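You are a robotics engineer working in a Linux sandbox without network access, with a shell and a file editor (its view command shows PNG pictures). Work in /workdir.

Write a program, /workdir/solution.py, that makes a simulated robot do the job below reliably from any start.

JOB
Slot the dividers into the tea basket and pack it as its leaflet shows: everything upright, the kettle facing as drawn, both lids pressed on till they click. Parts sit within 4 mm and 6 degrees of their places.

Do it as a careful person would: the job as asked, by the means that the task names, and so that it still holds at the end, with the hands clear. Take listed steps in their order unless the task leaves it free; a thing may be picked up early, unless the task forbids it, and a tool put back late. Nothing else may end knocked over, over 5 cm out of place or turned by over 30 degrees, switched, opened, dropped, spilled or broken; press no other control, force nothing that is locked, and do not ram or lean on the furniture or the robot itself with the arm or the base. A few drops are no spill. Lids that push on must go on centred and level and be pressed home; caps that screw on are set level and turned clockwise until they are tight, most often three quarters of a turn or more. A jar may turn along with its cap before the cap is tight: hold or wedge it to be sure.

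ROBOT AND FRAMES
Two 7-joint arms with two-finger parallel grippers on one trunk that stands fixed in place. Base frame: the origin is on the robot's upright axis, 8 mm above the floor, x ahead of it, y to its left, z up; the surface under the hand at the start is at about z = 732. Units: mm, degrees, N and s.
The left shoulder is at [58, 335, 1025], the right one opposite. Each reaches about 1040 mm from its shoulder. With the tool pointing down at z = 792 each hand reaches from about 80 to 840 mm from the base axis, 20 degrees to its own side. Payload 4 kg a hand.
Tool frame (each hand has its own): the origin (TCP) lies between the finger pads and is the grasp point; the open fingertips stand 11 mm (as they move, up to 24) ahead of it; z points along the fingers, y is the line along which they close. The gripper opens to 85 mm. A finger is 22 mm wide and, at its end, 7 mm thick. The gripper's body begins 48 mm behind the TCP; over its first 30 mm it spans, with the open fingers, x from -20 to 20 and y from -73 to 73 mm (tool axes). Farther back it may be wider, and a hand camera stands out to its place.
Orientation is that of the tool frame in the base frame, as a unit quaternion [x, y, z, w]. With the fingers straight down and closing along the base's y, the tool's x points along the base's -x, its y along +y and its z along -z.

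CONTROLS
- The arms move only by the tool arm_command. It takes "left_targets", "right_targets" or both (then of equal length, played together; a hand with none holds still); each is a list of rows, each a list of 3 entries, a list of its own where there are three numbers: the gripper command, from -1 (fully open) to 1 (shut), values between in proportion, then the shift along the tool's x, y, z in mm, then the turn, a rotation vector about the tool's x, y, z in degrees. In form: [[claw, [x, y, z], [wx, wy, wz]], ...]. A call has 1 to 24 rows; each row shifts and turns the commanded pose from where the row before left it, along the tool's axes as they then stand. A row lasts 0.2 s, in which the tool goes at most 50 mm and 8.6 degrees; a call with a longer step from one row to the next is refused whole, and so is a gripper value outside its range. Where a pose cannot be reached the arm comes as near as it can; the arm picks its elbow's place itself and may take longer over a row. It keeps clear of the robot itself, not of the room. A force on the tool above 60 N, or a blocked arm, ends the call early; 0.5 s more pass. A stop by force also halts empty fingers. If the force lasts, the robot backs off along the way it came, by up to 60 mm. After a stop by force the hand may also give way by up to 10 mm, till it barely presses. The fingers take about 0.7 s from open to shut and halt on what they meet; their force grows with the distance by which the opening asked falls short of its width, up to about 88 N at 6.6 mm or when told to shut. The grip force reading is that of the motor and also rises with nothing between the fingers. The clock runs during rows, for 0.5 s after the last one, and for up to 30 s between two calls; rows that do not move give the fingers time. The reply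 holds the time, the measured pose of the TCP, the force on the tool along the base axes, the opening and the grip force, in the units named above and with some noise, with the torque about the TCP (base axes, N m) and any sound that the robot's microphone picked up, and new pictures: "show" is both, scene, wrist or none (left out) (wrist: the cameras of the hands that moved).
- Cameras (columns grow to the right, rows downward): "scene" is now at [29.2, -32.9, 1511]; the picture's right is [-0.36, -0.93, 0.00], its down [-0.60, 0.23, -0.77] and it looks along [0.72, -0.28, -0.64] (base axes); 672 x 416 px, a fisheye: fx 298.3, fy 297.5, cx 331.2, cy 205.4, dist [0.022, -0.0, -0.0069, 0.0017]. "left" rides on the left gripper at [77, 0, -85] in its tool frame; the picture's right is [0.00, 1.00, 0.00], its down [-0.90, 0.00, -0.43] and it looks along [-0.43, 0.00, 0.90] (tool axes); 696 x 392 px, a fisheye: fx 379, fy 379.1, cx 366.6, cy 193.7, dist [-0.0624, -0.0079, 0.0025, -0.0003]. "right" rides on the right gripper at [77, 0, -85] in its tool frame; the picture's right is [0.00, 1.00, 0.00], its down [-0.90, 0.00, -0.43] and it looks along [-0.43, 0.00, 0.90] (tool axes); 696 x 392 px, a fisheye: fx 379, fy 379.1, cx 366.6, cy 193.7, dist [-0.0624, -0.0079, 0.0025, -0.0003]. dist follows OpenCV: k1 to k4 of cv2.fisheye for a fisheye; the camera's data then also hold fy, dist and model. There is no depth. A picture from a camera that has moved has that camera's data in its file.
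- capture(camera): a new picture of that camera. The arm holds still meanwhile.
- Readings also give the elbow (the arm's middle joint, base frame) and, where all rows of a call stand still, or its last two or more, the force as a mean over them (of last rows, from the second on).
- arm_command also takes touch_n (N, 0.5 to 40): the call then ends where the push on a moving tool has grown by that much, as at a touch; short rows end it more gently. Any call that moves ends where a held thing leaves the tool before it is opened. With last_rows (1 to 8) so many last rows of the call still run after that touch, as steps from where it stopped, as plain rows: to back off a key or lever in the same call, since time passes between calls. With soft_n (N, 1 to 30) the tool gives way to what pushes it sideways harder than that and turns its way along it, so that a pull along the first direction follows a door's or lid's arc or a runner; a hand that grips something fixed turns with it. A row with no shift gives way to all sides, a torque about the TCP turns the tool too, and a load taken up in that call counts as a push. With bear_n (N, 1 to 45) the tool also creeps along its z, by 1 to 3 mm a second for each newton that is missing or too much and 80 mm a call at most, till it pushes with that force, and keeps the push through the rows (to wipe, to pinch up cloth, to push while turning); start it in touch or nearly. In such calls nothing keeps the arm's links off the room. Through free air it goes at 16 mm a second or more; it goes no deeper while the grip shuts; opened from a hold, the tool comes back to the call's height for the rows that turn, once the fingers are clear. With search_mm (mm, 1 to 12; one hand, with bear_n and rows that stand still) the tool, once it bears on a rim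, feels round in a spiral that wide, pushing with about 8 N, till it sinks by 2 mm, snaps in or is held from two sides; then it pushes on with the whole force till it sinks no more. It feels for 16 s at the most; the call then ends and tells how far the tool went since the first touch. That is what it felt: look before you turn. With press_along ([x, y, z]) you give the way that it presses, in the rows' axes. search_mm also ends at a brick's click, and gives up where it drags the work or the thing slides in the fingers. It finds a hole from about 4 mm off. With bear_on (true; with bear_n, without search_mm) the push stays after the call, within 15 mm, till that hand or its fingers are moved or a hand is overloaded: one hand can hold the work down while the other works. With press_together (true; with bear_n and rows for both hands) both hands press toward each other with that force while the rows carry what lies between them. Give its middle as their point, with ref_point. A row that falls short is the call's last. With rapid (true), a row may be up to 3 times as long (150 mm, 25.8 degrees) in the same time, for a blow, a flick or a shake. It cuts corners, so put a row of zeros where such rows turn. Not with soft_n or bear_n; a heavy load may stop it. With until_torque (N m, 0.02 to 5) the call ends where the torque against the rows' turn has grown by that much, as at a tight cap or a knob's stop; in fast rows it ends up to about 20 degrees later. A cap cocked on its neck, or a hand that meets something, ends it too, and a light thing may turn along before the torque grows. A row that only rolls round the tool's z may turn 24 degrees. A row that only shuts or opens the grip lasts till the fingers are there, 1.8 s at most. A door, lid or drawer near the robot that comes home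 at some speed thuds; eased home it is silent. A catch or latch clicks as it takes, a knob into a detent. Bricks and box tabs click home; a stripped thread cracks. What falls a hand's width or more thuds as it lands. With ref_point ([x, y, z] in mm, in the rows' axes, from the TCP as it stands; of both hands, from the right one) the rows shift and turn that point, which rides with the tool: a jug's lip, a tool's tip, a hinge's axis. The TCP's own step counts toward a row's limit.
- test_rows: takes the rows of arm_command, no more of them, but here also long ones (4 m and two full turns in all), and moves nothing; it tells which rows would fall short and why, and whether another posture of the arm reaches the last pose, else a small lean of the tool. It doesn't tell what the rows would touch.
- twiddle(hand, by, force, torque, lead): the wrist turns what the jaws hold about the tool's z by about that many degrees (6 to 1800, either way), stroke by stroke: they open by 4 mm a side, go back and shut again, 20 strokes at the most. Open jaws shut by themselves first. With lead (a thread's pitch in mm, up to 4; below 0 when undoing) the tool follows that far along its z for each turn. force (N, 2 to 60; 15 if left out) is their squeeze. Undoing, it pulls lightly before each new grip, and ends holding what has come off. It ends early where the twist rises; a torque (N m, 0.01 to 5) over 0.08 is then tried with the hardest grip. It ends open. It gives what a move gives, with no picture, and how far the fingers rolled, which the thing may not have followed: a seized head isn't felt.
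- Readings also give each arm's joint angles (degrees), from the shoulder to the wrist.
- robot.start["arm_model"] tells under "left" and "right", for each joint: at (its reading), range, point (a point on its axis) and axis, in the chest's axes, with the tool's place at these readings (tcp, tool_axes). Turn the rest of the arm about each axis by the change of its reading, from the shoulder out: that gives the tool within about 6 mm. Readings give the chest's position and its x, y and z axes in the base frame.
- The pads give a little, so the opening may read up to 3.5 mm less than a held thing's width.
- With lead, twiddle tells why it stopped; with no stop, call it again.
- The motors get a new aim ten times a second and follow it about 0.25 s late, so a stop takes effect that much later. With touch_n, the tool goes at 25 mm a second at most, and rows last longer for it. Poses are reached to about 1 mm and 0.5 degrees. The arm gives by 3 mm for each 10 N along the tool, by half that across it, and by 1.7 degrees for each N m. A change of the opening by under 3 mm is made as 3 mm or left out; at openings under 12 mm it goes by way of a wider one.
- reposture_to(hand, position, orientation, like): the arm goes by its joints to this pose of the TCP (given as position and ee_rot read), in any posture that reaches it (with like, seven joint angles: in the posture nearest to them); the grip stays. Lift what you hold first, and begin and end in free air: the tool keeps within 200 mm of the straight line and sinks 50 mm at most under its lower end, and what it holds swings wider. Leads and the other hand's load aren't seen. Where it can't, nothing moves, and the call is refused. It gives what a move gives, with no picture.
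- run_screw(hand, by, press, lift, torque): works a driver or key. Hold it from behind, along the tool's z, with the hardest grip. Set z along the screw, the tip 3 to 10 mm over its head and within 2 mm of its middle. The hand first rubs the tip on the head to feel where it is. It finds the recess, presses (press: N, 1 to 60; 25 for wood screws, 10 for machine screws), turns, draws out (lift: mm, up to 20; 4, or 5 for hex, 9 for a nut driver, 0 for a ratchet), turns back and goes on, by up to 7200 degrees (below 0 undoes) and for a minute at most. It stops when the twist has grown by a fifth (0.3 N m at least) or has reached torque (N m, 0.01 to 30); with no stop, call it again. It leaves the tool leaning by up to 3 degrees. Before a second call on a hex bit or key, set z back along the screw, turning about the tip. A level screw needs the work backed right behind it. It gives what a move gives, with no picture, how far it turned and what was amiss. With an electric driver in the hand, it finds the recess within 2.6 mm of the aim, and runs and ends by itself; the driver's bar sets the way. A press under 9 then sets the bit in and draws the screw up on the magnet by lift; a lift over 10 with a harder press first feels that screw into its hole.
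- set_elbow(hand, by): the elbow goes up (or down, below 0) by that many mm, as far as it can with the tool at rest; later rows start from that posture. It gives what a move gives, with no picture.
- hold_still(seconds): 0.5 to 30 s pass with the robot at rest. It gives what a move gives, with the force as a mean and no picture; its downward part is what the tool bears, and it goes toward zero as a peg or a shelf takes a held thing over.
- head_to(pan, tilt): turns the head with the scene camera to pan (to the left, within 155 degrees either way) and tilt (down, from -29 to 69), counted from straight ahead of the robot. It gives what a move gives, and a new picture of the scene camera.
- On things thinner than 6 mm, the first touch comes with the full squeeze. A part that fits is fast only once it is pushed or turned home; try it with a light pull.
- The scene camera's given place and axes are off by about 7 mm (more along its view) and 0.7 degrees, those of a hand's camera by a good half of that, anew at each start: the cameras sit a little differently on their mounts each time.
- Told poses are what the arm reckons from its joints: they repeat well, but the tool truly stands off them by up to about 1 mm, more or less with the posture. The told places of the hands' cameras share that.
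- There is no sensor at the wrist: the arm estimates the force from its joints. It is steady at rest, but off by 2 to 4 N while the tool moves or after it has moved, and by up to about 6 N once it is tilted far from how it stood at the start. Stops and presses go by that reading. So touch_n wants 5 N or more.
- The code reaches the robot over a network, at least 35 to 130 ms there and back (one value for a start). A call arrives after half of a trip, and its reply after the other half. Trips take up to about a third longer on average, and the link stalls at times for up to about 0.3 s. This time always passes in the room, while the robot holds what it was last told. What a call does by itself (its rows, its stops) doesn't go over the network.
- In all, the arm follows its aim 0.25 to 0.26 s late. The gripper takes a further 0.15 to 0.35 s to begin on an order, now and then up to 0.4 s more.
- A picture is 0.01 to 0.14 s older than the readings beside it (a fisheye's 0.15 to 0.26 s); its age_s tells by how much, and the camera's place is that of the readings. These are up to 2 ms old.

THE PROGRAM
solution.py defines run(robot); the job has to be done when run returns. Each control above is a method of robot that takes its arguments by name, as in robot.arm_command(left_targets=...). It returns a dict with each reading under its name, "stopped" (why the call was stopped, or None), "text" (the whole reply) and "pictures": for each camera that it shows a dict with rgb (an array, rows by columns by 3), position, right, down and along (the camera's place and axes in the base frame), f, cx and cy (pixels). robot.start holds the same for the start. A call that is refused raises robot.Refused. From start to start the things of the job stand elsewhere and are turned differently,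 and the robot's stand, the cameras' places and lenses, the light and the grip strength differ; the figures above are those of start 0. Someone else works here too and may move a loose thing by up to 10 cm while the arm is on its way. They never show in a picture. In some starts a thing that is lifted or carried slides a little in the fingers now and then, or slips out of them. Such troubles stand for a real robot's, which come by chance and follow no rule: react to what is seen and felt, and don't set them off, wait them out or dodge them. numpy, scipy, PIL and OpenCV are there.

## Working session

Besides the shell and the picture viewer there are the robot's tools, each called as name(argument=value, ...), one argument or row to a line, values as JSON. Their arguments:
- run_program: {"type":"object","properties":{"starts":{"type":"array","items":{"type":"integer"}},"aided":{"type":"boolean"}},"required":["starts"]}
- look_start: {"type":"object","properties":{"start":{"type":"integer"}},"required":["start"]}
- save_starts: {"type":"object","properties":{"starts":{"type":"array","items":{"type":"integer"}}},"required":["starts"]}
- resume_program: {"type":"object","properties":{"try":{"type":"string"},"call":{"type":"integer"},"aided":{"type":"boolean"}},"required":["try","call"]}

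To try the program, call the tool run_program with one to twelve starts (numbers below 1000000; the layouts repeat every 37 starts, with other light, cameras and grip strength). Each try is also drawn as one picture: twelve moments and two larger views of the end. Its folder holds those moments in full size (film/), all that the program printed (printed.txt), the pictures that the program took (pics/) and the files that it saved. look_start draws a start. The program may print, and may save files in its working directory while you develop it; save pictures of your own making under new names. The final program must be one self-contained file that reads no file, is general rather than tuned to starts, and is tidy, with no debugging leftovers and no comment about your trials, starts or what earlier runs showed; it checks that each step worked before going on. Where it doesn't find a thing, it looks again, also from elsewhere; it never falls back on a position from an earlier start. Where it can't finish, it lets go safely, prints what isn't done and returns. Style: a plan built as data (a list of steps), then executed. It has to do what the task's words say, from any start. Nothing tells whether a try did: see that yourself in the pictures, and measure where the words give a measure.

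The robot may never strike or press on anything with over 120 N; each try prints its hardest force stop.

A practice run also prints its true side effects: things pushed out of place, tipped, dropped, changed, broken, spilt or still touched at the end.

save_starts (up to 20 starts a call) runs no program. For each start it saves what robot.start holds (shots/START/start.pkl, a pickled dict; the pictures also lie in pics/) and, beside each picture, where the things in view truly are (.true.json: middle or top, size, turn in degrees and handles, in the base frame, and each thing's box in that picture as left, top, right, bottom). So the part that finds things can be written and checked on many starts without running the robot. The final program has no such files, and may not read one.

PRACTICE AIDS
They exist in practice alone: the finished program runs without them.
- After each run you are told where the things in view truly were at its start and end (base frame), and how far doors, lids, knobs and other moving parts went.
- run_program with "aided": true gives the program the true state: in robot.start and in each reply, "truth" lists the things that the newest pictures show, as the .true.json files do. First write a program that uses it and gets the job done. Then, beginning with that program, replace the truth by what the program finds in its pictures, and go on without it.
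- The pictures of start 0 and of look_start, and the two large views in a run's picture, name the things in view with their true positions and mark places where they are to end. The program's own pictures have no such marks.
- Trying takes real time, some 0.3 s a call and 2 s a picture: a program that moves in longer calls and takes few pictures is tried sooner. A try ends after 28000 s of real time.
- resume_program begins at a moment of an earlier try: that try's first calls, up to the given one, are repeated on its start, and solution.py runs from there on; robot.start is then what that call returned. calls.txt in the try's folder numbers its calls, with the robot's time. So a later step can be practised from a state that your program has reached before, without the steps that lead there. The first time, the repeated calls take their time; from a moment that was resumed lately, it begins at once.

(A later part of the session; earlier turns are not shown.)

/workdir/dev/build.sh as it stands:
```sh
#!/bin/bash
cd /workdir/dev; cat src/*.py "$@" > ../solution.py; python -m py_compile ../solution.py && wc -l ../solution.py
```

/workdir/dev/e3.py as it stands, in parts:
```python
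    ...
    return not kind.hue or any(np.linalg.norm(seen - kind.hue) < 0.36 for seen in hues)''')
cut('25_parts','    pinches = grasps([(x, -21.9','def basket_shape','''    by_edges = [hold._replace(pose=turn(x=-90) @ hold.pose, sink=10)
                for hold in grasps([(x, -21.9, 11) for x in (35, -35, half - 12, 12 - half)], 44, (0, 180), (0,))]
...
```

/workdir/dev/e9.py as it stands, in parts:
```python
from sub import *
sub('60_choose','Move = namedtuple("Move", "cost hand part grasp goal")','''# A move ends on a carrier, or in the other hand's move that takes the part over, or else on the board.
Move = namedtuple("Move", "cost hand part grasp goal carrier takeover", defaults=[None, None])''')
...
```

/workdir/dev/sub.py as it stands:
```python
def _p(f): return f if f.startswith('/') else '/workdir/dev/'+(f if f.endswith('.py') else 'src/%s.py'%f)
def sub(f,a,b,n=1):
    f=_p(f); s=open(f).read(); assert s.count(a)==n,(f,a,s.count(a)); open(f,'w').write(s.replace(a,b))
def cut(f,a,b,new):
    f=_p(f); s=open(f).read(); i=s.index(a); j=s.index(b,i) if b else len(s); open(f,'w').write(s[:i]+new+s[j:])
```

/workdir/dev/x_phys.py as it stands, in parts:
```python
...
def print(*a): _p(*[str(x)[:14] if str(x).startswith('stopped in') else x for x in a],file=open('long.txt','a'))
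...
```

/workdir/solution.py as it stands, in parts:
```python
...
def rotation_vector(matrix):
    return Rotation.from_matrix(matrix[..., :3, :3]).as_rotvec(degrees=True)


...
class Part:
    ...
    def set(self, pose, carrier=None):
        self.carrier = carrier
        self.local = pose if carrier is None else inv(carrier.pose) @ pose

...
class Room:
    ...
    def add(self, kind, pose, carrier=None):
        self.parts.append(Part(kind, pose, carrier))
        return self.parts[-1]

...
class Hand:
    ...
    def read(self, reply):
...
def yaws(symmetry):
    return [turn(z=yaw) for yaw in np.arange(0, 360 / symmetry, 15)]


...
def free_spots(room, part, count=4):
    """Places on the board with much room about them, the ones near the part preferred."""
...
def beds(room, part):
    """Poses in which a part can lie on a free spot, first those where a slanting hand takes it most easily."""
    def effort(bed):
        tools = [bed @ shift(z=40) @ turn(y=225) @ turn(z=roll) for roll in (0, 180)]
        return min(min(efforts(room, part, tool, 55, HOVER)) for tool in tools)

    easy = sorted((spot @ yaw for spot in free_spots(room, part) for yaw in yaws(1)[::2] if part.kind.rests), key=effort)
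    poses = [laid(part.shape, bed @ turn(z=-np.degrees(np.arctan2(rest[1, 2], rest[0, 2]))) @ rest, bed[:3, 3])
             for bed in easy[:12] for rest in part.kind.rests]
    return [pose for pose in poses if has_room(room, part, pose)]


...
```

```bash
cd /workdir/runs; for s in 148 151 153 156 158 178 184; do echo == $s; grep -B5 -A1 TROUBLE 031_start$s/long.txt | cut -c1-190; done
```

```text
== 148
c339    refit cup [58] True m0.51 d2.4/0.7 (375.2 -42.0 28.2 y-178.1 t90.0)
c339 STEP cup t3137
c339  pick right cost 5.0 (623.1 -389.9 770.8 y-168.2 t90.0) tool (615.6 -345.3 778.0 y-80.5 t135.0) -> (614.1 -349.4 787.8 y130.2 t135.0)
c345    refit cup [59] True m0.37 d2.3/0.2 (373.0 -42.7 28.2 y-178.2 t90.0)
c349    slide stop [-5.3 34.  35.7] [-1. -2.  3.]
c349 TROUBLE grip something is in the way at the cup
c349 RECOVER
== 151
c630    refit basket [106] True m0.69 d0.4/0.1 
c630    refit glass [106] True m0.47 d0.3/1.3 (104.8 65.9 4.0 y58.7 t0.0)
c630 STEP kettle t3678
c630  pick left cost 0.9 (659.9 225.6 753.1 y-101.2 t0.0) tool (653.5 193.3 878.1 y-11.2 t168.0) -> (620.3 21.3 882.1 y-9.6 t168.0)
c638    refit kettle [107] False m0.01 d0.0/0.0 
c638 TROUBLE grip the kettle is not where it was
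c638 RECOVER
--
c688  pick left cost 1.5 (405.0 45.2 753.1 y-101.6 t0.0) tool (405.0 45.2 796.9 y-11.6 t180.0) -> (626.3 55.2 914.9 y-9.8 t180.0)
c694    refit kettle lid [117] True m0.35 d0.5/0.0 
c702    gap 19.2 grip 71
c703    ! stopped in row 4 (left hand): the held thing left the tool; the commanded pose is now the measured one None
c703    slide stop [0.7 0.7 0.5] [ 0.  1. -1.]
c703 TROUBLE advance the kettle lid did not come up
c703 RECOVER
== 153
c276  pick right cost 2.8 (700.8 -380.9 740.5 y-74.6 t0.0) tool (700.8 -380.9 812.7 y-74.6 t180.0) -> (639.5 -12.6 816.7 y-76.2 t180.0)
c283    refit cup [47] True m0.68 d0.1/0.1 
c292    gap 55.7 grip 20
c293    ! stopped in row 4 (right hand): the held thing left the tool; the commanded pose is now the measured one None
c293    slide stop [ 0.2 -0.1 -1.1] [ 0. -2. -3.]
c293 TROUBLE advance the cup did not come up
c293 RECOVER
== 156
c491  pick right cost 4.8 (512.7 -364.7 771.9 y165.8 t85.0) tool (509.0 -310.0 784.5 y93.8 t140.0) -> (580.7 -308.1 806.9 y-100.0 t135.0)
c496    refit glass [81] True m0.68 d0.4/0.2 (423.3 -30.8 20.8 y-109.4 t85.0)
c504    gap 51.6 grip 24
c505    ! stopped in row 4 (right hand): the held thing left the tool; the commanded pose is now the measured one None
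c505    slide stop [ 0.5 -0.2  0.2] [ 2. -2.  0.]
c505 TROUBLE advance the glass did not come up
c505 RECOVER
== 158
c157    refit blue divider [31] True m0.72 d1.3/0.1 (68.6 1.3 4.0 y-90.1 t0.0)
c157 STEP yellow divider t2890
c157  pick left cost 6.8 (566.1 406.4 759.6 y6.7 t0.0) tool (599.8 410.4 805.5 y6.7 t165.0) -> (686.1 -44.8 803.5 y96.6 t165.0)
c162    refit yellow divider [32] True m0.72 d0.9/0.1 
c171    gap 2.8 grip 53
c172 TROUBLE advance the yellow divider did not come up
c172 RECOVER
== 178
c675  pick left cost 0.9 (518.4 239.9 751.2 y-83.8 t0.0) tool (514.9 272.7 876.3 y6.2 t168.0) -> (506.2 102.7 880.3 y6.8 t168.0)
c683    refit kettle [110] True m0.55 d0.3/0.5 
c693    gap 5.1 grip 62
c694    ! stopped in row 4 (left hand): the held thing left the tool; the commanded pose is now the measured one None
c694    slide stop [-0.5 -0.2  0.3] [-3.  0.  1.]
c694 TROUBLE advance the kettle did not come up
c694 RECOVER
== 184
c230  pick left cost 8.2 (699.4 356.8 750.2 y-2.3 t0.0) tool (665.5 358.1 796.1 y177.7 t165.0) -> (687.9 -36.0 794.1 y88.3 t165.0)
c238    refit yellow divider [38] True m0.79 d1.1/0.0 
c246    gap 2.8 grip 48
c247    ! stopped in row 4 (left hand): the held thing left the tool; the commanded pose is now the measured one None
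c247    slide stop [0.2 0.1 0.7] [-0.  1. -1.]
c247 TROUBLE advance the yellow divider did not come up
c247 RECOVER
--
c410    refit basket [66] True m0.83 d0.2/0.0 
c410    refit sugar tub [66] True m0.65 d0.4/0.2 (31.6 -65.7 4.0 y0.2 t0.0)
c410 STEP pink lid t3047
c410  pick right cost 5.6 (518.9 -386.9 744.2 y-94.5 t0.0) tool (518.9 -386.9 769.2 y-4.5 t180.0) -> (655.0 -32.5 825.6 y-1.4 t180.0)
c417    refit pink lid [67] False m0.13 d0.0/0.0 
c417 TROUBLE grip the pink lid is not where it was
c417 RECOVER
```

```bash
cd /workdir/dev; ./build.sh; cd ..; awk 'length>120{print FILENAME": "FNR": "length": "$0}' solution.py; python - <<'E'
import ast,re,collections
src=open('solution.py').read(); t=ast.parse(src)
words=collections.Counter(re.findall(r'[A-Za-z_]\w*',src))
names=set()
for n in ast.walk(t):
    if isinstance(n,(ast.FunctionDef,ast.ClassDef)): names.add(n.name)
    if isinstance(n,ast.Name) and isinstance(n.ctx,ast.Store): names.add(n.id)
    if isinstance(n,ast.Attribute) and isinstance(n.ctx,ast.Store): names.add(n.attr)
    if isinstance(n,ast.arg): names.add(n.arg)
loads=collections.Counter([n.id for n in ast.walk(t) if isinstance(n,ast.Name) and isinstance(n.ctx,ast.Load)]+[n.attr for n in ast.walk(t) if isinstance(n,ast.Attribute) and isinstance(n.ctx,ast.Load)])
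print('unused',[n for n in names if not loads[n]])
for f in ast.walk(t):
    if isinstance(f,ast.FunctionDef):
        st={n.id for n in ast.walk(f) if isinstance(n,ast.Name) and isinstance(n.ctx,ast.Store)}|{a.arg for a in f.args.args}
        ld={n.id for n in ast.walk(f) if isinstance(n,ast.Name) and isinstance(n.ctx,ast.Load)}
        u=st-ld-{'_','self'}
        if u: print(f.name,u)
E
grep -n -i -E 'truth|open\(|trial|debug|start [0-9]|TODO|print' solution.py
```

```text
2116 ../solution.py
solution.py: 407: 121:     spout = np.array([[(-0.2, 44, 88), (0.2, 44, 88), (0, 47, 88)], [(-16.2, 35, 119), (16.2, 35, 119), (0, 63.7, 119)]])
solution.py: 456: 122: KETTLE_LID = Kind("kettle lid", kettle_lid_shape(), ROUND, 6, grasps([(0, 0, 29.5)], 19), hue=(-0.15, 0.15), clarity=0.34)
solution.py: 750: 122:     for reach, tries, shown in ((12, 48, ()), (4, 6, ()), (14, 32, views), (6, 8, views), (3, 1, views), (1.5, 1, views)):
solution.py: 834: 125:         rows = np.maximum(np.linalg.norm(steps[:, :3, 3], axis=1) / 42, np.linalg.norm(rotation_vector(steps), axis=1) / 7.5)
solution.py: 1762: 121:     easy = sorted((spot @ yaw for spot in free_spots(room, part) for yaw in yaws(1)[::2] if part.kind.rests), key=effort)
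unused ['__init__', '_', 'run']
2113:        print(f"Stopped: {trouble}.")
2116:    print("Not done: " + ", ".join(undone) + "." if undone else "The basket is packed.")
```

```bash
cd /workdir/dev; cat > t.py <<'E'
from sub import *
sub('25_parts','''(0, 47, 88)], [(-16.2''','''(0, 47, 88)],
                      [(-16.2''')
sub('25_parts','''19), hue=(-0.15, 0.15), clarity=0.34)''','''19),
                  hue=(-0.15, 0.15), clarity=0.34)''')
sub('30_vision','''    for reach, tries, shown in ((12, 48, ()), (4, 6, ()), (14, 32, views), (6, 8, views), (3, 1, views), (1.5, 1, views)):''','''    passes = (12, 48, ()), (4, 6, ()), (14, 32, views), (6, 8, views), (3, 1, views), (1.5, 1, views)
    for reach, tries, shown in passes:''')
sub('40_arm','''        rows = np.maximum(np.linalg.norm(steps[:, :3, 3], axis=1) / 42, np.linalg.norm(rotation_vector(steps), axis=1) / 7.5)
        rows = np.r_[0, np.cumsum(rows + 1e-9)]''','''        distances, angles = np.linalg.norm([steps[:, :3, 3], rotation_vector(steps)], axis=2)
        rows = np.r_[0, np.cumsum(np.maximum(distances / 42, angles / 7.5) + 1e-9)]''')
sub('60_choose','''    easy = sorted((spot @ yaw for spot in free_spots(room, part) for yaw in yaws(1)[::2] if part.kind.rests), key=effort)
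''','''    places = [spot @ yaw for spot in free_spots(room, part) for yaw in yaws(1)[::2] if part.kind.rests]
''')
sub('60_choose','for bed in easy[:12] for rest','for bed in sorted(places, key=effort)[:12] for rest')
E
python t.py; ./build.sh; awk 'length>120' ../solution.py; export OMP_NUM_THREADS=1; python sim.py 6 & python sim.py 1 2 4; wait; cp -r src old/src_032
```

```text
2119 ../solution.py
1 t14 rows1350 rep10 
2 t13 rows1327 rep28 pink lid:r11 
4 t14 rows1361 rep3 
6 t47 rows1570 rep11 sugar tu:r4L sugar tu:r7U pink lid:r12 
```

run_program(
  starts=[196,200,205,206,208,213,214,216,217,218],
)

```text
start 196: the program ran to its end; ended at 1003 s after 716 calls; force stops 0; side effects: none; picture: runs/032_start196/film.png
truly, at the start (base frame, mm): purple tea basket middle [510.0, -165.0, 775.0], turned -99.0 degrees; short yellow divider middle [540.0, 264.0, 775.0], turned -9.0 degrees; notched blue divider middle [535.0, 230.0, 775.0], turned -9.0 degrees; short yellow divider middle [530.0, 197.0, 775.0], turned -9.0 degrees; plain white divider middle [525.0, 163.0, 775.0], turned -9.0 degrees; small travel kettle middle [571.0, 72.0, 808.0], turned -99.0 degrees; small tea glass middle [576.0, -474.0, 789.0], turned 19.0 degrees; small fluted cup middle [453.0, -380.0, 780.0], turned 42.0 degrees; small tea glass middle [563.0, -581.0, 789.0], turned -152.0 degrees; small fluted cup middle [430.0, -654.0, 763.0], turned -11.0 degrees; square sugar tub middle [336.0, -280.0, 777.0], turned 139.0 degrees; blue tissue pack middle [356.0, -191.0, 787.0], turned -117.0 degrees; black kettle lid middle [361.0, -82.0, 763.0], turned -176.0 degrees; pink tub lid middle [257.0, -457.0, 750.0], turned -168.0 degrees; wooden packing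 board middle [478.0, -144.0, 742.0], turned -99.0 degrees; divider stand middle [533.0, 213.0, 756.0], turned -99.0 degrees
truly, at the end (base frame, mm): purple tea basket middle [509.0, -164.0, 775.0], turned -99.0 degrees; short yellow divider middle [467.0, -227.0, 773.0], turned 81.0 degrees; notched blue divider middle [499.0, -232.0, 773.0], turned 171.0 degrees; short yellow divider middle [531.0, -237.0, 773.0], turned -98.0 degrees; plain white divider middle [510.0, -160.0, 773.0], turned -9.0 degrees; small travel kettle middle [519.0, -92.0, 812.0], turned -98.0 degrees; small tea glass middle [558.0, -277.0, 793.0], turned 18.0 degrees; small fluted cup middle [504.0, -197.0, 784.0], turned 39.0 degrees; small tea glass middle [569.0, -206.0, 793.0], turned -152.0 degrees; small fluted cup middle [493.0, -268.0, 784.0], turned -110.0 degrees; square sugar tub middle [440.0, -186.0, 781.0], turned 81.0 degrees; blue tissue pack middle [429.0, -257.0, 791.0], turned -99.0 degrees; black kettle lid middle [535.0, -95.0, 880.0], turned -175.0 degrees; pink tub lid middle [440.0, -186.0, 810.0], turned 171.0 degrees; divider stand middle [533.0, 213.0, 756.0], turned -99.0 degrees; chrome thumb nut middle [622.0, 370.0, 746.0], turned 81.0 degrees
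The basket is packed.

start 200: the program ran to its end; ended at 898 s after 709 calls; force stops 0; side effects: none; picture: runs/032_start200/film.png
truly, at the start (base frame, mm): purple tea basket middle [531.0, -182.0, 781.0], turned -97.0 degrees; short yellow divider middle [547.0, 247.0, 780.0], turned -7.0 degrees; notched blue divider middle [543.0, 213.0, 780.0], turned -7.0 degrees; short yellow divider middle [539.0, 179.0, 780.0], turned -7.0 degrees; plain white divider middle [535.0, 146.0, 780.0], turned -7.0 degrees; small travel kettle middle [584.0, 56.0, 813.0], turned -97.0 degrees; small tea glass middle [561.0, -692.0, 766.0], turned -6.0 degrees; small fluted cup middle [532.0, -426.0, 786.0], turned 154.0 degrees; small tea glass middle [580.0, -518.0, 795.0], turned -104.0 degrees; small fluted cup middle [475.0, -551.0, 786.0], turned -68.0 degrees; square sugar tub middle [344.0, -146.0, 782.0], turned 122.0 degrees; blue tissue pack middle [285.0, -301.0, 782.0], turned -154.0 degrees; black kettle lid middle [384.0, -3.0, 768.0], turned -100.0 degrees; pink tub lid middle [377.0, -531.0, 759.0], turned 16.0 degrees; wooden packing board middle [498.0, -163.0, 747.0], turned -97.0 degrees; divider stand middle [541.0, 196.0, 761.0], turned -97.0 degrees
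truly, at the end (base frame, mm): purple tea basket middle [530.0, -183.0, 781.0], turned -97.0 degrees; short yellow divider middle [490.0, -248.0, 778.0], turned 83.0 degrees; notched blue divider middle [522.0, -251.0, 778.0], turned 173.0 degrees; short yellow divider middle [555.0, -255.0, 778.0], turned -97.0 degrees; plain white divider middle [531.0, -179.0, 778.0], turned -7.0 degrees; small travel kettle middle [537.0, -112.0, 817.0], turned -96.0 degrees; small tea glass middle [583.0, -296.0, 799.0], turned -9.0 degrees; small fluted cup middle [526.0, -214.0, 790.0], turned 152.0 degrees; small tea glass middle [592.0, -223.0, 799.0], turned -102.0 degrees; small fluted cup middle [518.0, -286.0, 790.0], turned -53.0 degrees; square sugar tub middle [461.0, -207.0, 786.0], turned 84.0 degrees; blue tissue pack middle [453.0, -279.0, 796.0], turned -97.0 degrees; black kettle lid middle [553.0, -114.0, 886.0], turned -99.0 degrees; pink tub lid middle [461.0, -207.0, 815.0], turned -6.0 degrees; divider stand middle [541.0, 196.0, 761.0], turned -97.0 degrees; chrome thumb nut middle [654.0, 335.0, 751.0], turned 80.0 degrees
The basket is packed.

start 205: the program ran to its end; ended at 761 s after 582 calls; force stops 0; side effects: none; picture: runs/032_start205/film.png
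truly, at the start (base frame, mm): purple tea basket middle [497.0, 11.0, 786.0], turned -93.0 degrees; short yellow divider middle [485.0, 440.0, 786.0], turned -3.0 degrees; notched blue divider middle [484.0, 406.0, 786.0], turned -3.0 degrees; short yellow divider middle [482.0, 372.0, 786.0], turned -3.0 degrees; plain white divider middle [480.0, 338.0, 786.0], turned -3.0 degrees; small travel kettle middle [535.0, 252.0, 818.0], turned -93.0 degrees; small tea glass middle [586.0, -241.0, 800.0], turned 105.0 degrees; small fluted cup middle [460.0, -228.0, 791.0], turned 87.0 degrees; small tea glass middle [554.0, -338.0, 800.0], turned 87.0 degrees; small fluted cup middle [457.0, -302.0, 791.0], turned 177.0 degrees; square sugar tub middle [450.0, -431.0, 778.0], turned 50.0 degrees; blue tissue pack middle [361.0, -250.0, 798.0], turned 85.0 degrees; black kettle lid middle [334.0, 152.0, 774.0], turned -13.0 degrees; pink tub lid middle [286.0, -376.0, 762.0], turned -123.0 degrees; divider stand middle [483.0, 389.0, 767.0], turned -93.0 degrees; tea basket leaflet middle [795.0, -214.0, 881.0], turned -97.0 degrees
truly, at the end (base frame, mm): purple tea basket middle [499.0, 10.0, 786.0], turned -93.0 degrees; short yellow divider middle [529.0, -60.0, 784.0], turned 87.0 degrees; notched blue divider middle [496.0, -59.0, 784.0], turned -3.0 degrees; short yellow divider middle [463.0, -57.0, 784.0], turned 87.0 degrees; plain white divider middle [499.0, 14.0, 784.0], turned -3.0 degrees; small travel kettle middle [502.0, 82.0, 822.0], turned -93.0 degrees; small tea glass middle [563.0, -25.0, 804.0], turned 107.0 degrees; small fluted cup middle [497.0, -22.0, 795.0], turned 85.0 degrees; small tea glass middle [560.0, -97.0, 804.0], turned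 90.0 degrees; small fluted cup middle [493.0, -96.0, 795.0], turned 146.0 degrees; square sugar tub middle [432.0, -19.0, 792.0], turned 86.0 degrees; blue tissue pack middle [427.0, -91.0, 802.0], turned 87.0 degrees; black kettle lid middle [518.0, 81.0, 891.0], turned -13.0 degrees; pink tub lid middle [432.0, -19.0, 821.0], turned -94.0 degrees; divider stand middle [483.0, 389.0, 767.0], turned -93.0 degrees; chrome thumb nut middle [557.0, 540.0, 757.0], turned 87.0 degrees
The basket is packed.

start 206: the program ran to its end; ended at 875 s after 681 calls; force stops 0; side effects: none; picture: runs/032_start206/film.png
truly, at the start (base frame, mm): purple tea basket middle [487.0, 111.0, 773.0], turned -84.0 degrees; short yellow divider middle [410.0, 533.0, 773.0], turned 6.0 degrees; notched blue divider middle [413.0, 500.0, 773.0], turned 6.0 degrees; short yellow divider middle [416.0, 466.0, 773.0], turned 6.0 degrees; plain white divider middle [420.0, 432.0, 773.0], turned 6.0 degrees; small travel kettle middle [487.0, 355.0, 805.0], turned -84.0 degrees; small tea glass middle [566.0, -131.0, 787.0], turned 122.0 degrees; small fluted cup middle [581.0, -377.0, 761.0], turned -180.0 degrees; small tea glass middle [596.0, -225.0, 787.0], turned 96.0 degrees; small fluted cup middle [497.0, -235.0, 778.0], turned 96.0 degrees; square sugar tub middle [321.0, -170.0, 775.0], turned -132.0 degrees; blue tissue pack middle [320.0, -9.0, 785.0], turned -73.0 degrees; black kettle lid middle [298.0, 270.0, 761.0], turned 95.0 degrees; pink tub lid middle [417.0, -235.0, 751.0], turned -12.0 degrees; divider stand middle [415.0, 483.0, 754.0], turned -84.0 degrees; wooden packing board middle [451.0, 122.0, 740.0], turned -84.0 degrees
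truly, at the end (base frame, mm): purple tea basket middle [487.0, 113.0, 773.0], turned -84.0 degrees; short yellow divider middle [527.0, 48.0, 771.0], turned -84.0 degrees; notched blue divider middle [494.0, 45.0, 771.0], turned 6.0 degrees; short yellow divider middle [462.0, 41.0, 771.0], turned -84.0 degrees; plain white divider middle [487.0, 117.0, 771.0], turned 6.0 degrees; small travel kettle middle [479.0, 185.0, 809.0], turned -84.0 degrees; small tea glass middle [564.0, 16.0, 791.0], turned 123.0 degrees; small fluted cup middle [499.0, 9.0, 782.0], turned -48.0 degrees; small tea glass middle [556.0, 88.0, 791.0], turned 95.0 degrees; small fluted cup middle [491.0, 82.0, 782.0], turned 97.0 degrees; square sugar tub middle [426.0, 74.0, 779.0], turned -174.0 degrees; blue tissue pack middle [433.0, 3.0, 789.0], turned -84.0 degrees; black kettle lid middle [495.0, 186.0, 878.0], turned 95.0 degrees; pink tub lid middle [426.0, 74.0, 808.0], turned 7.0 degrees; divider stand middle [415.0, 483.0, 754.0], turned -84.0 degrees
The basket is packed.

start 208: the program ran to its end; ended at 1042 s after 743 calls; force stops 0; side effects: none; picture: runs/032_start208/film.png
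truly, at the start (base frame, mm): purple tea basket middle [563.0, 7.0, 787.0], turned -100.0 degrees; short yellow divider middle [605.0, 435.0, 786.0], turned -10.0 degrees; notched blue divider middle [599.0, 401.0, 786.0], turned -10.0 degrees; short yellow divider middle [593.0, 368.0, 786.0], turned -10.0 degrees; plain white divider middle [587.0, 334.0, 786.0], turned -10.0 degrees; small travel kettle middle [630.0, 242.0, 819.0], turned -100.0 degrees; small tea glass middle [577.0, -286.0, 801.0], turned 100.0 degrees; small fluted cup middle [495.0, -224.0, 791.0], turned 80.0 degrees; small tea glass middle [597.0, -501.0, 773.0], turned 9.0 degrees; small fluted cup middle [463.0, -385.0, 791.0], turned 137.0 degrees; square sugar tub middle [255.0, -305.0, 772.0], turned 62.0 degrees; blue tissue pack middle [416.0, -258.0, 798.0], turned 175.0 degrees; black kettle lid middle [479.0, 281.0, 774.0], turned 159.0 degrees; pink tub lid middle [326.0, -231.0, 765.0], turned -93.0 degrees; wooden packing board middle [531.0, 28.0, 753.0], turned -100.0 degrees; divider stand middle [596.0, 385.0, 767.0], turned -100.0 degrees
truly, at the end (base frame, mm): purple tea basket middle [563.0, 9.0, 787.0], turned -100.0 degrees; short yellow divider middle [584.0, -65.0, 784.0], turned 80.0 degrees; notched blue divider middle [551.0, -59.0, 784.0], turned -10.0 degrees; short yellow divider middle [519.0, -53.0, 784.0], turned 80.0 degrees; plain white divider middle [564.0, 13.0, 784.0], turned 170.0 degrees; small travel kettle middle [575.0, 82.0, 823.0], turned -99.0 degrees; small tea glass middle [622.0, -33.0, 805.0], turned 101.0 degrees; small fluted cup middle [557.0, -23.0, 795.0], turned 81.0 degrees; small tea glass middle [610.0, -107.0, 805.0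], turned 82.0 degrees; small fluted cup middle [545.0, -94.0, 795.0], turned 138.0 degrees; square sugar tub middle [493.0, -10.0, 792.0], turned 170.0 degrees; blue tissue pack middle [481.0, -83.0, 802.0], turned -100.0 degrees; black kettle lid middle [590.0, 79.0, 892.0], turned 160.0 degrees; pink tub lid middle [493.0, -10.0, 821.0], turned -100.0 degrees; divider stand middle [596.0, 384.0, 767.0], turned -100.0 degrees
The basket is packed.

start 213: the program ran to its end; ended at 1002 s after 728 calls; force stops 0; side effects: none; picture: runs/032_start213/film.png
truly, at the start (base frame, mm): purple tea basket middle [567.0, -50.0, 775.0], turned -104.0 degrees; short yellow divider middle [633.0, 375.0, 774.0], turned -14.0 degrees; notched blue divider middle [625.0, 342.0, 774.0], turned -14.0 degrees; short yellow divider middle [617.0, 309.0, 774.0], turned -14.0 degrees; plain white divider middle [609.0, 276.0, 774.0], turned -14.0 degrees; small travel kettle middle [647.0, 181.0, 807.0], turned -104.0 degrees; small tea glass middle [515.0, -306.0, 789.0], turned -34.0 degrees; small fluted cup middle [448.0, -525.0, 763.0], turned 160.0 degrees; small tea glass middle [601.0, -346.0, 789.0], turned -99.0 degrees; small fluted cup middle [462.0, -379.0, 780.0], turned 76.0 degrees; square sugar tub middle [426.0, 29.0, 776.0], turned 29.0 degrees; blue tissue pack middle [361.0, -280.0, 786.0], turned -27.0 degrees; black kettle lid middle [433.0, 256.0, 761.0], turned 167.0 degrees; pink tub lid middle [386.0, -354.0, 753.0], turned 175.0 degrees; divider stand middle [621.0, 325.0, 755.0], turned -104.0 degrees; wooden packing board middle [536.0, -27.0, 741.0], turned -104.0 degrees
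truly, at the end (base frame, mm): purple tea basket middle [568.0, -47.0, 775.0], turned -104.0 degrees; short yellow divider middle [584.0, -121.0, 772.0], turned 76.0 degrees; notched blue divider middle [552.0, -113.0, 772.0], turned -14.0 degrees; short yellow divider middle [520.0, -105.0, 772.0], turned 76.0 degrees; plain white divider middle [569.0, -42.0, 772.0], turned -14.0 degrees; small travel kettle middle [583.0, 25.0, 811.0], turned -104.0 degrees; small tea glass middle [607.0, -163.0, 793.0], turned -31.0 degrees; small fluted cup middle [544.0, -148.0, 784.0], turned -146.0 degrees; small tea glass middle [625.0, -93.0, 793.0], turned -99.0 degrees; small fluted cup middle [561.0, -78.0, 784.0], turned 72.0 degrees; square sugar tub middle [497.0, -61.0, 780.0], turned -14.0 degrees; blue tissue pack middle [480.0, -133.0, 790.0], turned -103.0 degrees; black kettle lid middle [599.0, 21.0, 880.0], turned -134.0 degrees; pink tub lid middle [497.0, -61.0, 809.0], turned -104.0 degrees; divider stand middle [621.0, 325.0, 755.0], turned -103.0 degrees
The basket is packed.

start 214: the program ran to its end; ended at 776 s after 607 calls; force stops 0; side effects: none; picture: runs/032_start214/film.png
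truly, at the start (base frame, mm): purple tea basket middle [536.0, -40.0, 772.0], turned -90.0 degrees; short yellow divider middle [498.0, 388.0, 772.0], turned 0.0 degrees; notched blue divider middle [498.0, 354.0, 772.0], turned 0.0 degrees; short yellow divider middle [498.0, 320.0, 772.0], turned 0.0 degrees; plain white divider middle [499.0, 286.0, 772.0], turned 0.0 degrees; small travel kettle middle [558.0, 204.0, 804.0], turned -90.0 degrees; small tea glass middle [661.0, -309.0, 786.0], turned -98.0 degrees; small fluted cup middle [513.0, -280.0, 777.0], turned 90.0 degrees; small tea glass middle [662.0, -394.0, 786.0], turned 103.0 degrees; small fluted cup middle [579.0, -357.0, 777.0], turned 71.0 degrees; square sugar tub middle [472.0, -364.0, 774.0], turned -115.0 degrees; blue tissue pack middle [399.0, -81.0, 784.0], turned 64.0 degrees; black kettle lid middle [336.0, 198.0, 760.0], turned 152.0 degrees; pink tub lid middle [338.0, -382.0, 749.0], turned -77.0 degrees; wooden packing board middle [501.0, -25.0, 739.0], turned -90.0 degrees; divider stand middle [498.0, 337.0, 753.0], turned -90.0 degrees
truly, at the end (base frame, mm): purple tea basket middle [537.0, -41.0, 772.0], turned -89.0 degrees; short yellow divider middle [571.0, -109.0, 770.0], turned 91.0 degrees; notched blue divider middle [539.0, -110.0, 770.0], turned 1.0 degrees; short yellow divider middle [506.0, -110.0, 770.0], turned 91.0 degrees; plain white divider middle [537.0, -37.0, 770.0], turned 1.0 degrees; small travel kettle middle [534.0, 32.0, 808.0], turned -88.0 degrees; small tea glass middle [605.0, -72.0, 790.0], turned -158.0 degrees; small fluted cup middle [540.0, -147.0, 781.0], turned 90.0 degrees; small tea glass middle [605.0, -143.0, 790.0],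 turned 101.0 degrees; small fluted cup middle [538.0, -73.0, 781.0], turned 74.0 degrees; square sugar tub middle [472.0, -74.0, 778.0], turned -88.0 degrees; blue tissue pack middle [474.0, -147.0, 788.0], turned 91.0 degrees; black kettle lid middle [550.0, 32.0, 877.0], turned -99.0 degrees; pink tub lid middle [472.0, -74.0, 807.0], turned -87.0 degrees; divider stand middle [498.0, 337.0, 753.0], turned -90.0 degrees
The basket is packed.

start 216: the program ran to its end; ended at 1427 s after 913 calls; force stops 0; side effects: none; picture: runs/032_start216/film.png
truly, at the start (base frame, mm): purple tea basket middle [672.0, 33.0, 782.0], turned -77.0 degrees; short yellow divider middle [521.0, 429.0, 782.0], turned 13.0 degrees; notched blue divider middle [528.0, 396.0, 782.0], turned 13.0 degrees; short yellow divider middle [536.0, 363.0, 782.0], turned 13.0 degrees; plain white divider middle [543.0, 330.0, 782.0], turned 13.0 degrees; small travel kettle middle [620.0, 262.0, 814.0], turned -77.0 degrees; small tea glass middle [799.0, -164.0, 796.0], turned -106.0 degrees; small fluted cup middle [820.0, -275.0, 787.0], turned -120.0 degrees; small tea glass middle [852.0, -451.0, 768.0], turned 12.0 degrees; small fluted cup middle [738.0, -486.0, 770.0], turned 4.0 degrees; square sugar tub middle [492.0, -254.0, 779.0], turned -62.0 degrees; blue tissue pack middle [654.0, -264.0, 794.0], turned -37.0 degrees; black kettle lid middle [429.0, 189.0, 770.0], turned -126.0 degrees; pink tub lid middle [566.0, -429.0, 757.0], turned 20.0 degrees; divider stand middle [532.0, 380.0, 763.0], turned -77.0 degrees; wooden packing board middle [613.0, 27.0, 749.0], turned -77.0 degrees
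truly, at the end (base frame, mm): purple tea basket middle [677.0, 32.0, 782.0], turned -77.0 degrees; short yellow divider middle [724.0, -28.0, 780.0], turned 103.0 degrees; notched blue divider middle [692.0, -35.0, 780.0], turned 13.0 degrees; short yellow divider middle [660.0, -42.0, 780.0], turned -77.0 degrees; plain white divider middle [676.0, 36.0, 780.0], turned 13.0 degrees; small travel kettle middle [661.0, 104.0, 818.0], turned -77.0 degrees; small tea glass middle [747.0, 16.0, 800.0], turned -92.0 degrees; small fluted cup middle [684.0, 1.0, 791.0], turned -120.0 degrees; small tea glass middle [762.0, -56.0, 800.0], turned 35.0 degrees; small fluted cup middle [700.0, -69.0, 791.0], turned 149.0 degrees; square sugar tub middle [622.0, -13.0, 788.0], turned -77.0 degrees; blue tissue pack middle [637.0, -85.0, 798.0], turned -77.0 degrees; black kettle lid middle [676.0, 107.0, 887.0], turned -130.0 degrees; pink tub lid middle [622.0, -13.0, 817.0], turned 104.0 degrees; divider stand middle [523.0, 392.0, 763.0], turned -79.0 degrees
The basket is packed.

start 217: the program ran to its end; ended at 921 s after 714 calls; force stops 0; side effects: none; picture: runs/032_start217/film.png
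truly, at the start (base frame, mm): purple tea basket middle [566.0, -45.0, 770.0], turned -102.0 degrees; short yellow divider middle [622.0, 381.0, 770.0], turned -12.0 degrees; notched blue divider middle [615.0, 348.0, 770.0], turned -12.0 degrees; short yellow divider middle [608.0, 314.0, 770.0], turned -12.0 degrees; plain white divider middle [600.0, 281.0, 770.0], turned -12.0 degrees; small travel kettle middle [641.0, 188.0, 803.0], turned -102.0 degrees; small tea glass middle [633.0, -287.0, 784.0], turned -78.0 degrees; small fluted cup middle [476.0, -331.0, 775.0], turned -9.0 degrees; small tea glass middle [577.0, -371.0, 784.0], turned 108.0 degrees; small fluted cup middle [432.0, -524.0, 758.0], turned 167.0 degrees; square sugar tub middle [362.0, -77.0, 772.0], turned 35.0 degrees; blue tissue pack middle [424.0, 17.0, 782.0], turned 28.0 degrees; black kettle lid middle [426.0, 143.0, 758.0], turned -100.0 degrees; pink tub lid middle [325.0, -176.0, 745.0], turned -37.0 degrees; wooden packing board middle [535.0, -23.0, 737.0], turned -102.0 degrees; divider stand middle [611.0, 331.0, 751.0], turned -102.0 degrees
truly, at the end (base frame, mm): purple tea basket middle [567.0, -43.0, 770.0], turned -102.0 degrees; short yellow divider middle [584.0, -118.0, 768.0], turned 78.0 degrees; notched blue divider middle [553.0, -111.0, 768.0], turned 168.0 degrees; short yellow divider middle [521.0, -104.0, 768.0], turned 78.0 degrees; plain white divider middle [568.0, -39.0, 768.0], turned -12.0 degrees; small travel kettle middle [582.0, 29.0, 807.0], turned -101.0 degrees; small tea glass middle [624.0, -89.0, 788.0], turned -103.0 degrees; small fluted cup middle [561.0, -75.0, 779.0], turned -12.0 degrees; small tea glass middle [609.0,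 -160.0, 788.0], turned 109.0 degrees; small fluted cup middle [545.0, -146.0, 779.0], turned -104.0 degrees; square sugar tub middle [497.0, -62.0, 776.0], turned -12.0 degrees; blue tissue pack middle [482.0, -133.0, 786.0], turned 78.0 degrees; black kettle lid middle [598.0, 26.0, 875.0], turned -99.0 degrees; pink tub lid middle [497.0, -62.0, 805.0], turned -102.0 degrees; divider stand middle [611.0, 331.0, 751.0], turned -102.0 degrees
The basket is packed.

start 218: the program ran to its end; ended at 1027 s after 772 calls; force stops 0; side effects: none; picture: runs/032_start218/film.png
truly, at the start (base frame, mm): purple tea basket middle [662.0, 44.0, 773.0], turned -94.0 degrees; short yellow divider middle [657.0, 473.0, 773.0], turned -4.0 degrees; notched blue divider middle [655.0, 439.0, 773.0], turned -4.0 degrees; short yellow divider middle [653.0, 405.0, 773.0], turned -4.0 degrees; plain white divider middle [650.0, 371.0, 773.0], turned -4.0 degrees; small travel kettle middle [703.0, 284.0, 805.0], turned -94.0 degrees; small tea glass middle [746.0, -226.0, 787.0], turned 23.0 degrees; small fluted cup middle [627.0, -228.0, 778.0], turned 49.0 degrees; small tea glass middle [713.0, -306.0, 787.0], turned 86.0 degrees; small fluted cup middle [665.0, -451.0, 761.0], turned 171.0 degrees; square sugar tub middle [492.0, 19.0, 775.0], turned -80.0 degrees; blue tissue pack middle [422.0, 142.0, 749.0], turned 50.0 degrees; black kettle lid middle [474.0, 225.0, 760.0], turned 107.0 degrees; pink tub lid middle [507.0, -407.0, 741.0], turned -4.0 degrees; wooden packing board middle [628.0, 61.0, 740.0], turned -94.0 degrees; divider stand middle [654.0, 422.0, 754.0], turned -94.0 degrees
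truly, at the end (base frame, mm): purple tea basket middle [662.0, 43.0, 773.0], turned -94.0 degrees; short yellow divider middle [690.0, -28.0, 771.0], turned -94.0 degrees; notched blue divider middle [657.0, -26.0, 771.0], turned 176.0 degrees; short yellow divider middle [624.0, -24.0, 771.0], turned 86.0 degrees; plain white divider middle [662.0, 47.0, 771.0], turned -4.0 degrees; small travel kettle middle [666.0, 117.0, 809.0], turned -94.0 degrees; small tea glass middle [726.0, 6.0, 791.0], turned -8.0 degrees; small fluted cup middle [659.0, 9.0, 782.0], turned 49.0 degrees; small tea glass middle [720.0, -65.0, 791.0], turned 89.0 degrees; small fluted cup middle [655.0, -62.0, 782.0], turned -49.0 degrees; square sugar tub middle [596.0, 17.0, 779.0], turned -93.0 degrees; blue tissue pack middle [590.0, -57.0, 789.0], turned -94.0 degrees; black kettle lid middle [682.0, 116.0, 878.0], turned 109.0 degrees; pink tub lid middle [596.0, 17.0, 808.0], turned -94.0 degrees; divider stand middle [654.0, 423.0, 754.0], turned -94.0 degrees
The basket is packed.
```

```bash
cd /workdir; ls runs/032_start216 runs/032_start216/film; sed -n '1,3p;100,103p' runs/032_start216/calls.txt | cut -c1-200; grep -c -i snap runs/032_start*/calls.txt; grep -h -v -E '^[0-9]+ [0-9.]+ s [a-z_]+$' runs/032_start*/calls.txt | head
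cat > dev/fin.py <<'E'
import numpy as np,sys
# per start: basket x y z yaw | yellow blue yellow white kettle (x y z yaw) | glass cup glass cup (x y z) | tub tissue (x y z yaw) | kettle lid (x y z) | pink (x y z yaw)
def check(name,txt):
    g=[list(map(float,p.split())) for p in txt.split(';')]
    b=g[0]; a=np.radians(b[3]); R=np.array([[np.cos(a),np.sin(a)],[-np.sin(a),np.cos(a)]])
    Y=[(68.5,32.7),(68.5,-32.7)];G=[(32,65.6),(105,65.6)];C=[(32,0),(105,0)]
    T=[('yellow',Y,0,180),('blue',[(68.5,0)],90,180),('yellow',Y,0,180),('white',[(-4.5,0)],90,180),('kettle',[(-73,0)],0,360),('glass',G,0,0),('cup',C,0,0),('glass',G,0,0),('cup',C,0,0),('tub',[(32,-65.6)],0,90),('tissue',[(105,-65.6)],0,180),('klid',[(-73,15.5)],0,0),('pink',[(32,-65.6)],0,90)]
    E=[]
    for p,(n,ts,yaw,per) in zip(g[1:],T):
        l=R@(np.array(p[:2])-b[:2]); e=min(np.linalg.norm(l-t) for t in ts)
        E.append((e,abs((p[3]-b[3]-yaw+per/2)%per-per/2) if per else 0,n))
    print(name,'worst %.1f mm (%s)'%(max(E)[0],max(E)[2]),'%.0f deg'%max(e[1] for e in E),'z',[int(p[2]-b[2]) for p in g[1:]])
for line in open(sys.argv[1]): check(*line.split(':'))
E
cat > dev/f032.txt <<'E'
196:509 -164 775 -99;467 -227 773 81;499 -232 773 171;531 -237 773 -98;510 -160 773 -9;519 -92 812 -98;558 -277 793;504 -197 784;569 -206 793;493 -268 784;440 -186 781 81;429 -257 791 -99;535 -95 880;440 -186 810 171
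200:530 -183 781 -97;490 -248 778 83;522 -251 778 173;555 -255 778 -97;531 -179 778 -7;537 -112 817 -96;583 -296 799;526 -214 790;592 -223 799;518 -286 790;461 -207 786 84;453 -279 796 -97;553 -114 886;461 -207 815 -6
205:499 10 786 -93;529 -60 784 87;496 -59 784 -3;463 -57 784 87;499 14 784 -3;502 82 822 -93;563 -25 804;497 -22 795;560 -97 804;493 -96 795;432 -19 792 86;427 -91 802 87;518 81 891;432 -19 821 -94
206:487 113 773 -84;527 48 771 -84;494 45 771 6;462 41 771 -84;487 117 771 6;479 185 809 -84;564 16 791;499 9 782;556 88 791;491 82 782;426 74 779 -174;433 3 789 -84;495 186 878;426 74 808 7
208:563 9 787 -100;584 -65 784 80;551 -59 784 -10;519 -53 784 80;564 13 784 170;575 82 823 -99;622 -33 805;557 -23 795;610 -107 805;545 -94 795;493 -10 792 170;481 -83 802 -100;590 79 892;493 -10 821 -100
213:568 -47 775 -104;584 -121 772 76;552 -113 772 -14;520 -105 772 76;569 -42 772 -14;583 25 811 -104;607 -163 793;544 -148 784;625 -93 793;561 -78 784;497 -61 780 -14;480 -133 790 -103;599 21 880;497 -61 809 -104
214:537 -41 772 -89;571 -109 770 91;539 -110 770 1;506 -110 770 91;537 -37 770 1;534 32 808 -88;605 -72 790;540 -147 781;605 -143 790;538 -73 781;472 -74 778 -88;474 -147 788 91;550 32 877;472 -74 807 -87
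216:677 32 782 -77;724 -28 780 103;692 -35 780 13;660 -42 780 -77;676 36 780 13;661 104 818 -77;747 16 800;684 1 791;762 -56 800;700 -69 791;622 -13 788 -77;637 -85 798 -77;676 107 887;622 -13 817 104
217:567 -43 770 -102;584 -118 768 78;553 -111 768 168;521 -104 768 78;568 -39 768 -12;582 29 807 -101;624 -89 788;561 -75 779;609 -160 788;545 -146 779;497 -62 776 -12;482 -133 786 78;598 26 875;497 -62 805 -102
218:662 43 773 -94;690 -28 771 -94;657 -26 771 176;624 -24 771 86;662 47 771 -4;666 117 809 -94;726 6 791;659 9 782;720 -65 791;655 -62 782;596 17 779 -93;590 -57 789 -94;682 116 878;596 17 808 -94
E
python dev/fin.py dev/f032.txt
```

```text
runs/032_start216:
calls.txt
film
film.png
pics
printed.txt
solution.py

runs/032_start216/film:
00_0s.png
01_21s.png
02_58s.png
03_113s.png
04_207s.png
05_360s.png
06_449s.png
07_620s.png
08_786s.png
09_977s.png
10_1336s.png
11_1427s.png
1 2.6 s arm_command
2 5.2 s arm_command
3 6.3 s head_to
100 269.5 s capture
101 272.3 s arm_command
102 273.0 s arm_command
103 273.1 s capture
runs/032_start196/calls.txt:0
runs/032_start200/calls.txt:0
runs/032_start205/calls.txt:0
runs/032_start206/calls.txt:0
runs/032_start208/calls.txt:0
runs/032_start213/calls.txt:0
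runs/032_start214/calls.txt:0
runs/032_start216/calls.txt:0
runs/032_start217/calls.txt:0
runs/032_start218/calls.txt:0
196 worst 1.4 mm (kettle) 1 deg z [-2, -2, -2, -2, 37, 18, 9, 18, 9, 6, 16, 105, 35]
200 worst 2.4 mm (kettle) 1 deg z [-3, -3, -3, -3, 36, 18, 9, 18, 9, 5, 15, 105, 34]
205 worst 1.6 mm (glass) 1 deg z [-2, -2, -2, -2, 36, 18, 9, 18, 9, 6, 16, 105, 35]
206 worst 1.3 mm (tissue) 1 deg z [-2, -2, -2, -2, 36, 18, 9, 18, 9, 6, 16, 105, 35]
208 worst 1.4 mm (glass) 1 deg z [-3, -3, -3, -3, 36, 18, 8, 18, 8, 5, 15, 105, 34]
213 worst 2.9 mm (kettle) 1 deg z [-3, -3, -3, -3, 36, 18, 9, 18, 9, 5, 15, 105, 34]
214 worst 1.9 mm (glass) 2 deg z [-2, -2, -2, -2, 36, 18, 9, 18, 9, 6, 16, 105, 35]
216 worst 2.6 mm (glass) 1 deg z [-2, -2, -2, -2, 36, 18, 9, 18, 9, 6, 16, 105, 35]
217 worst 1.6 mm (tub) 1 deg z [-2, -2, -2, -2, 37, 18, 9, 18, 9, 6, 16, 105, 35]
218 worst 2.2 mm (cup) 1 deg z [-2, -2, -2, -2, 36, 18, 9, 18, 9, 6, 16, 105, 35]
```

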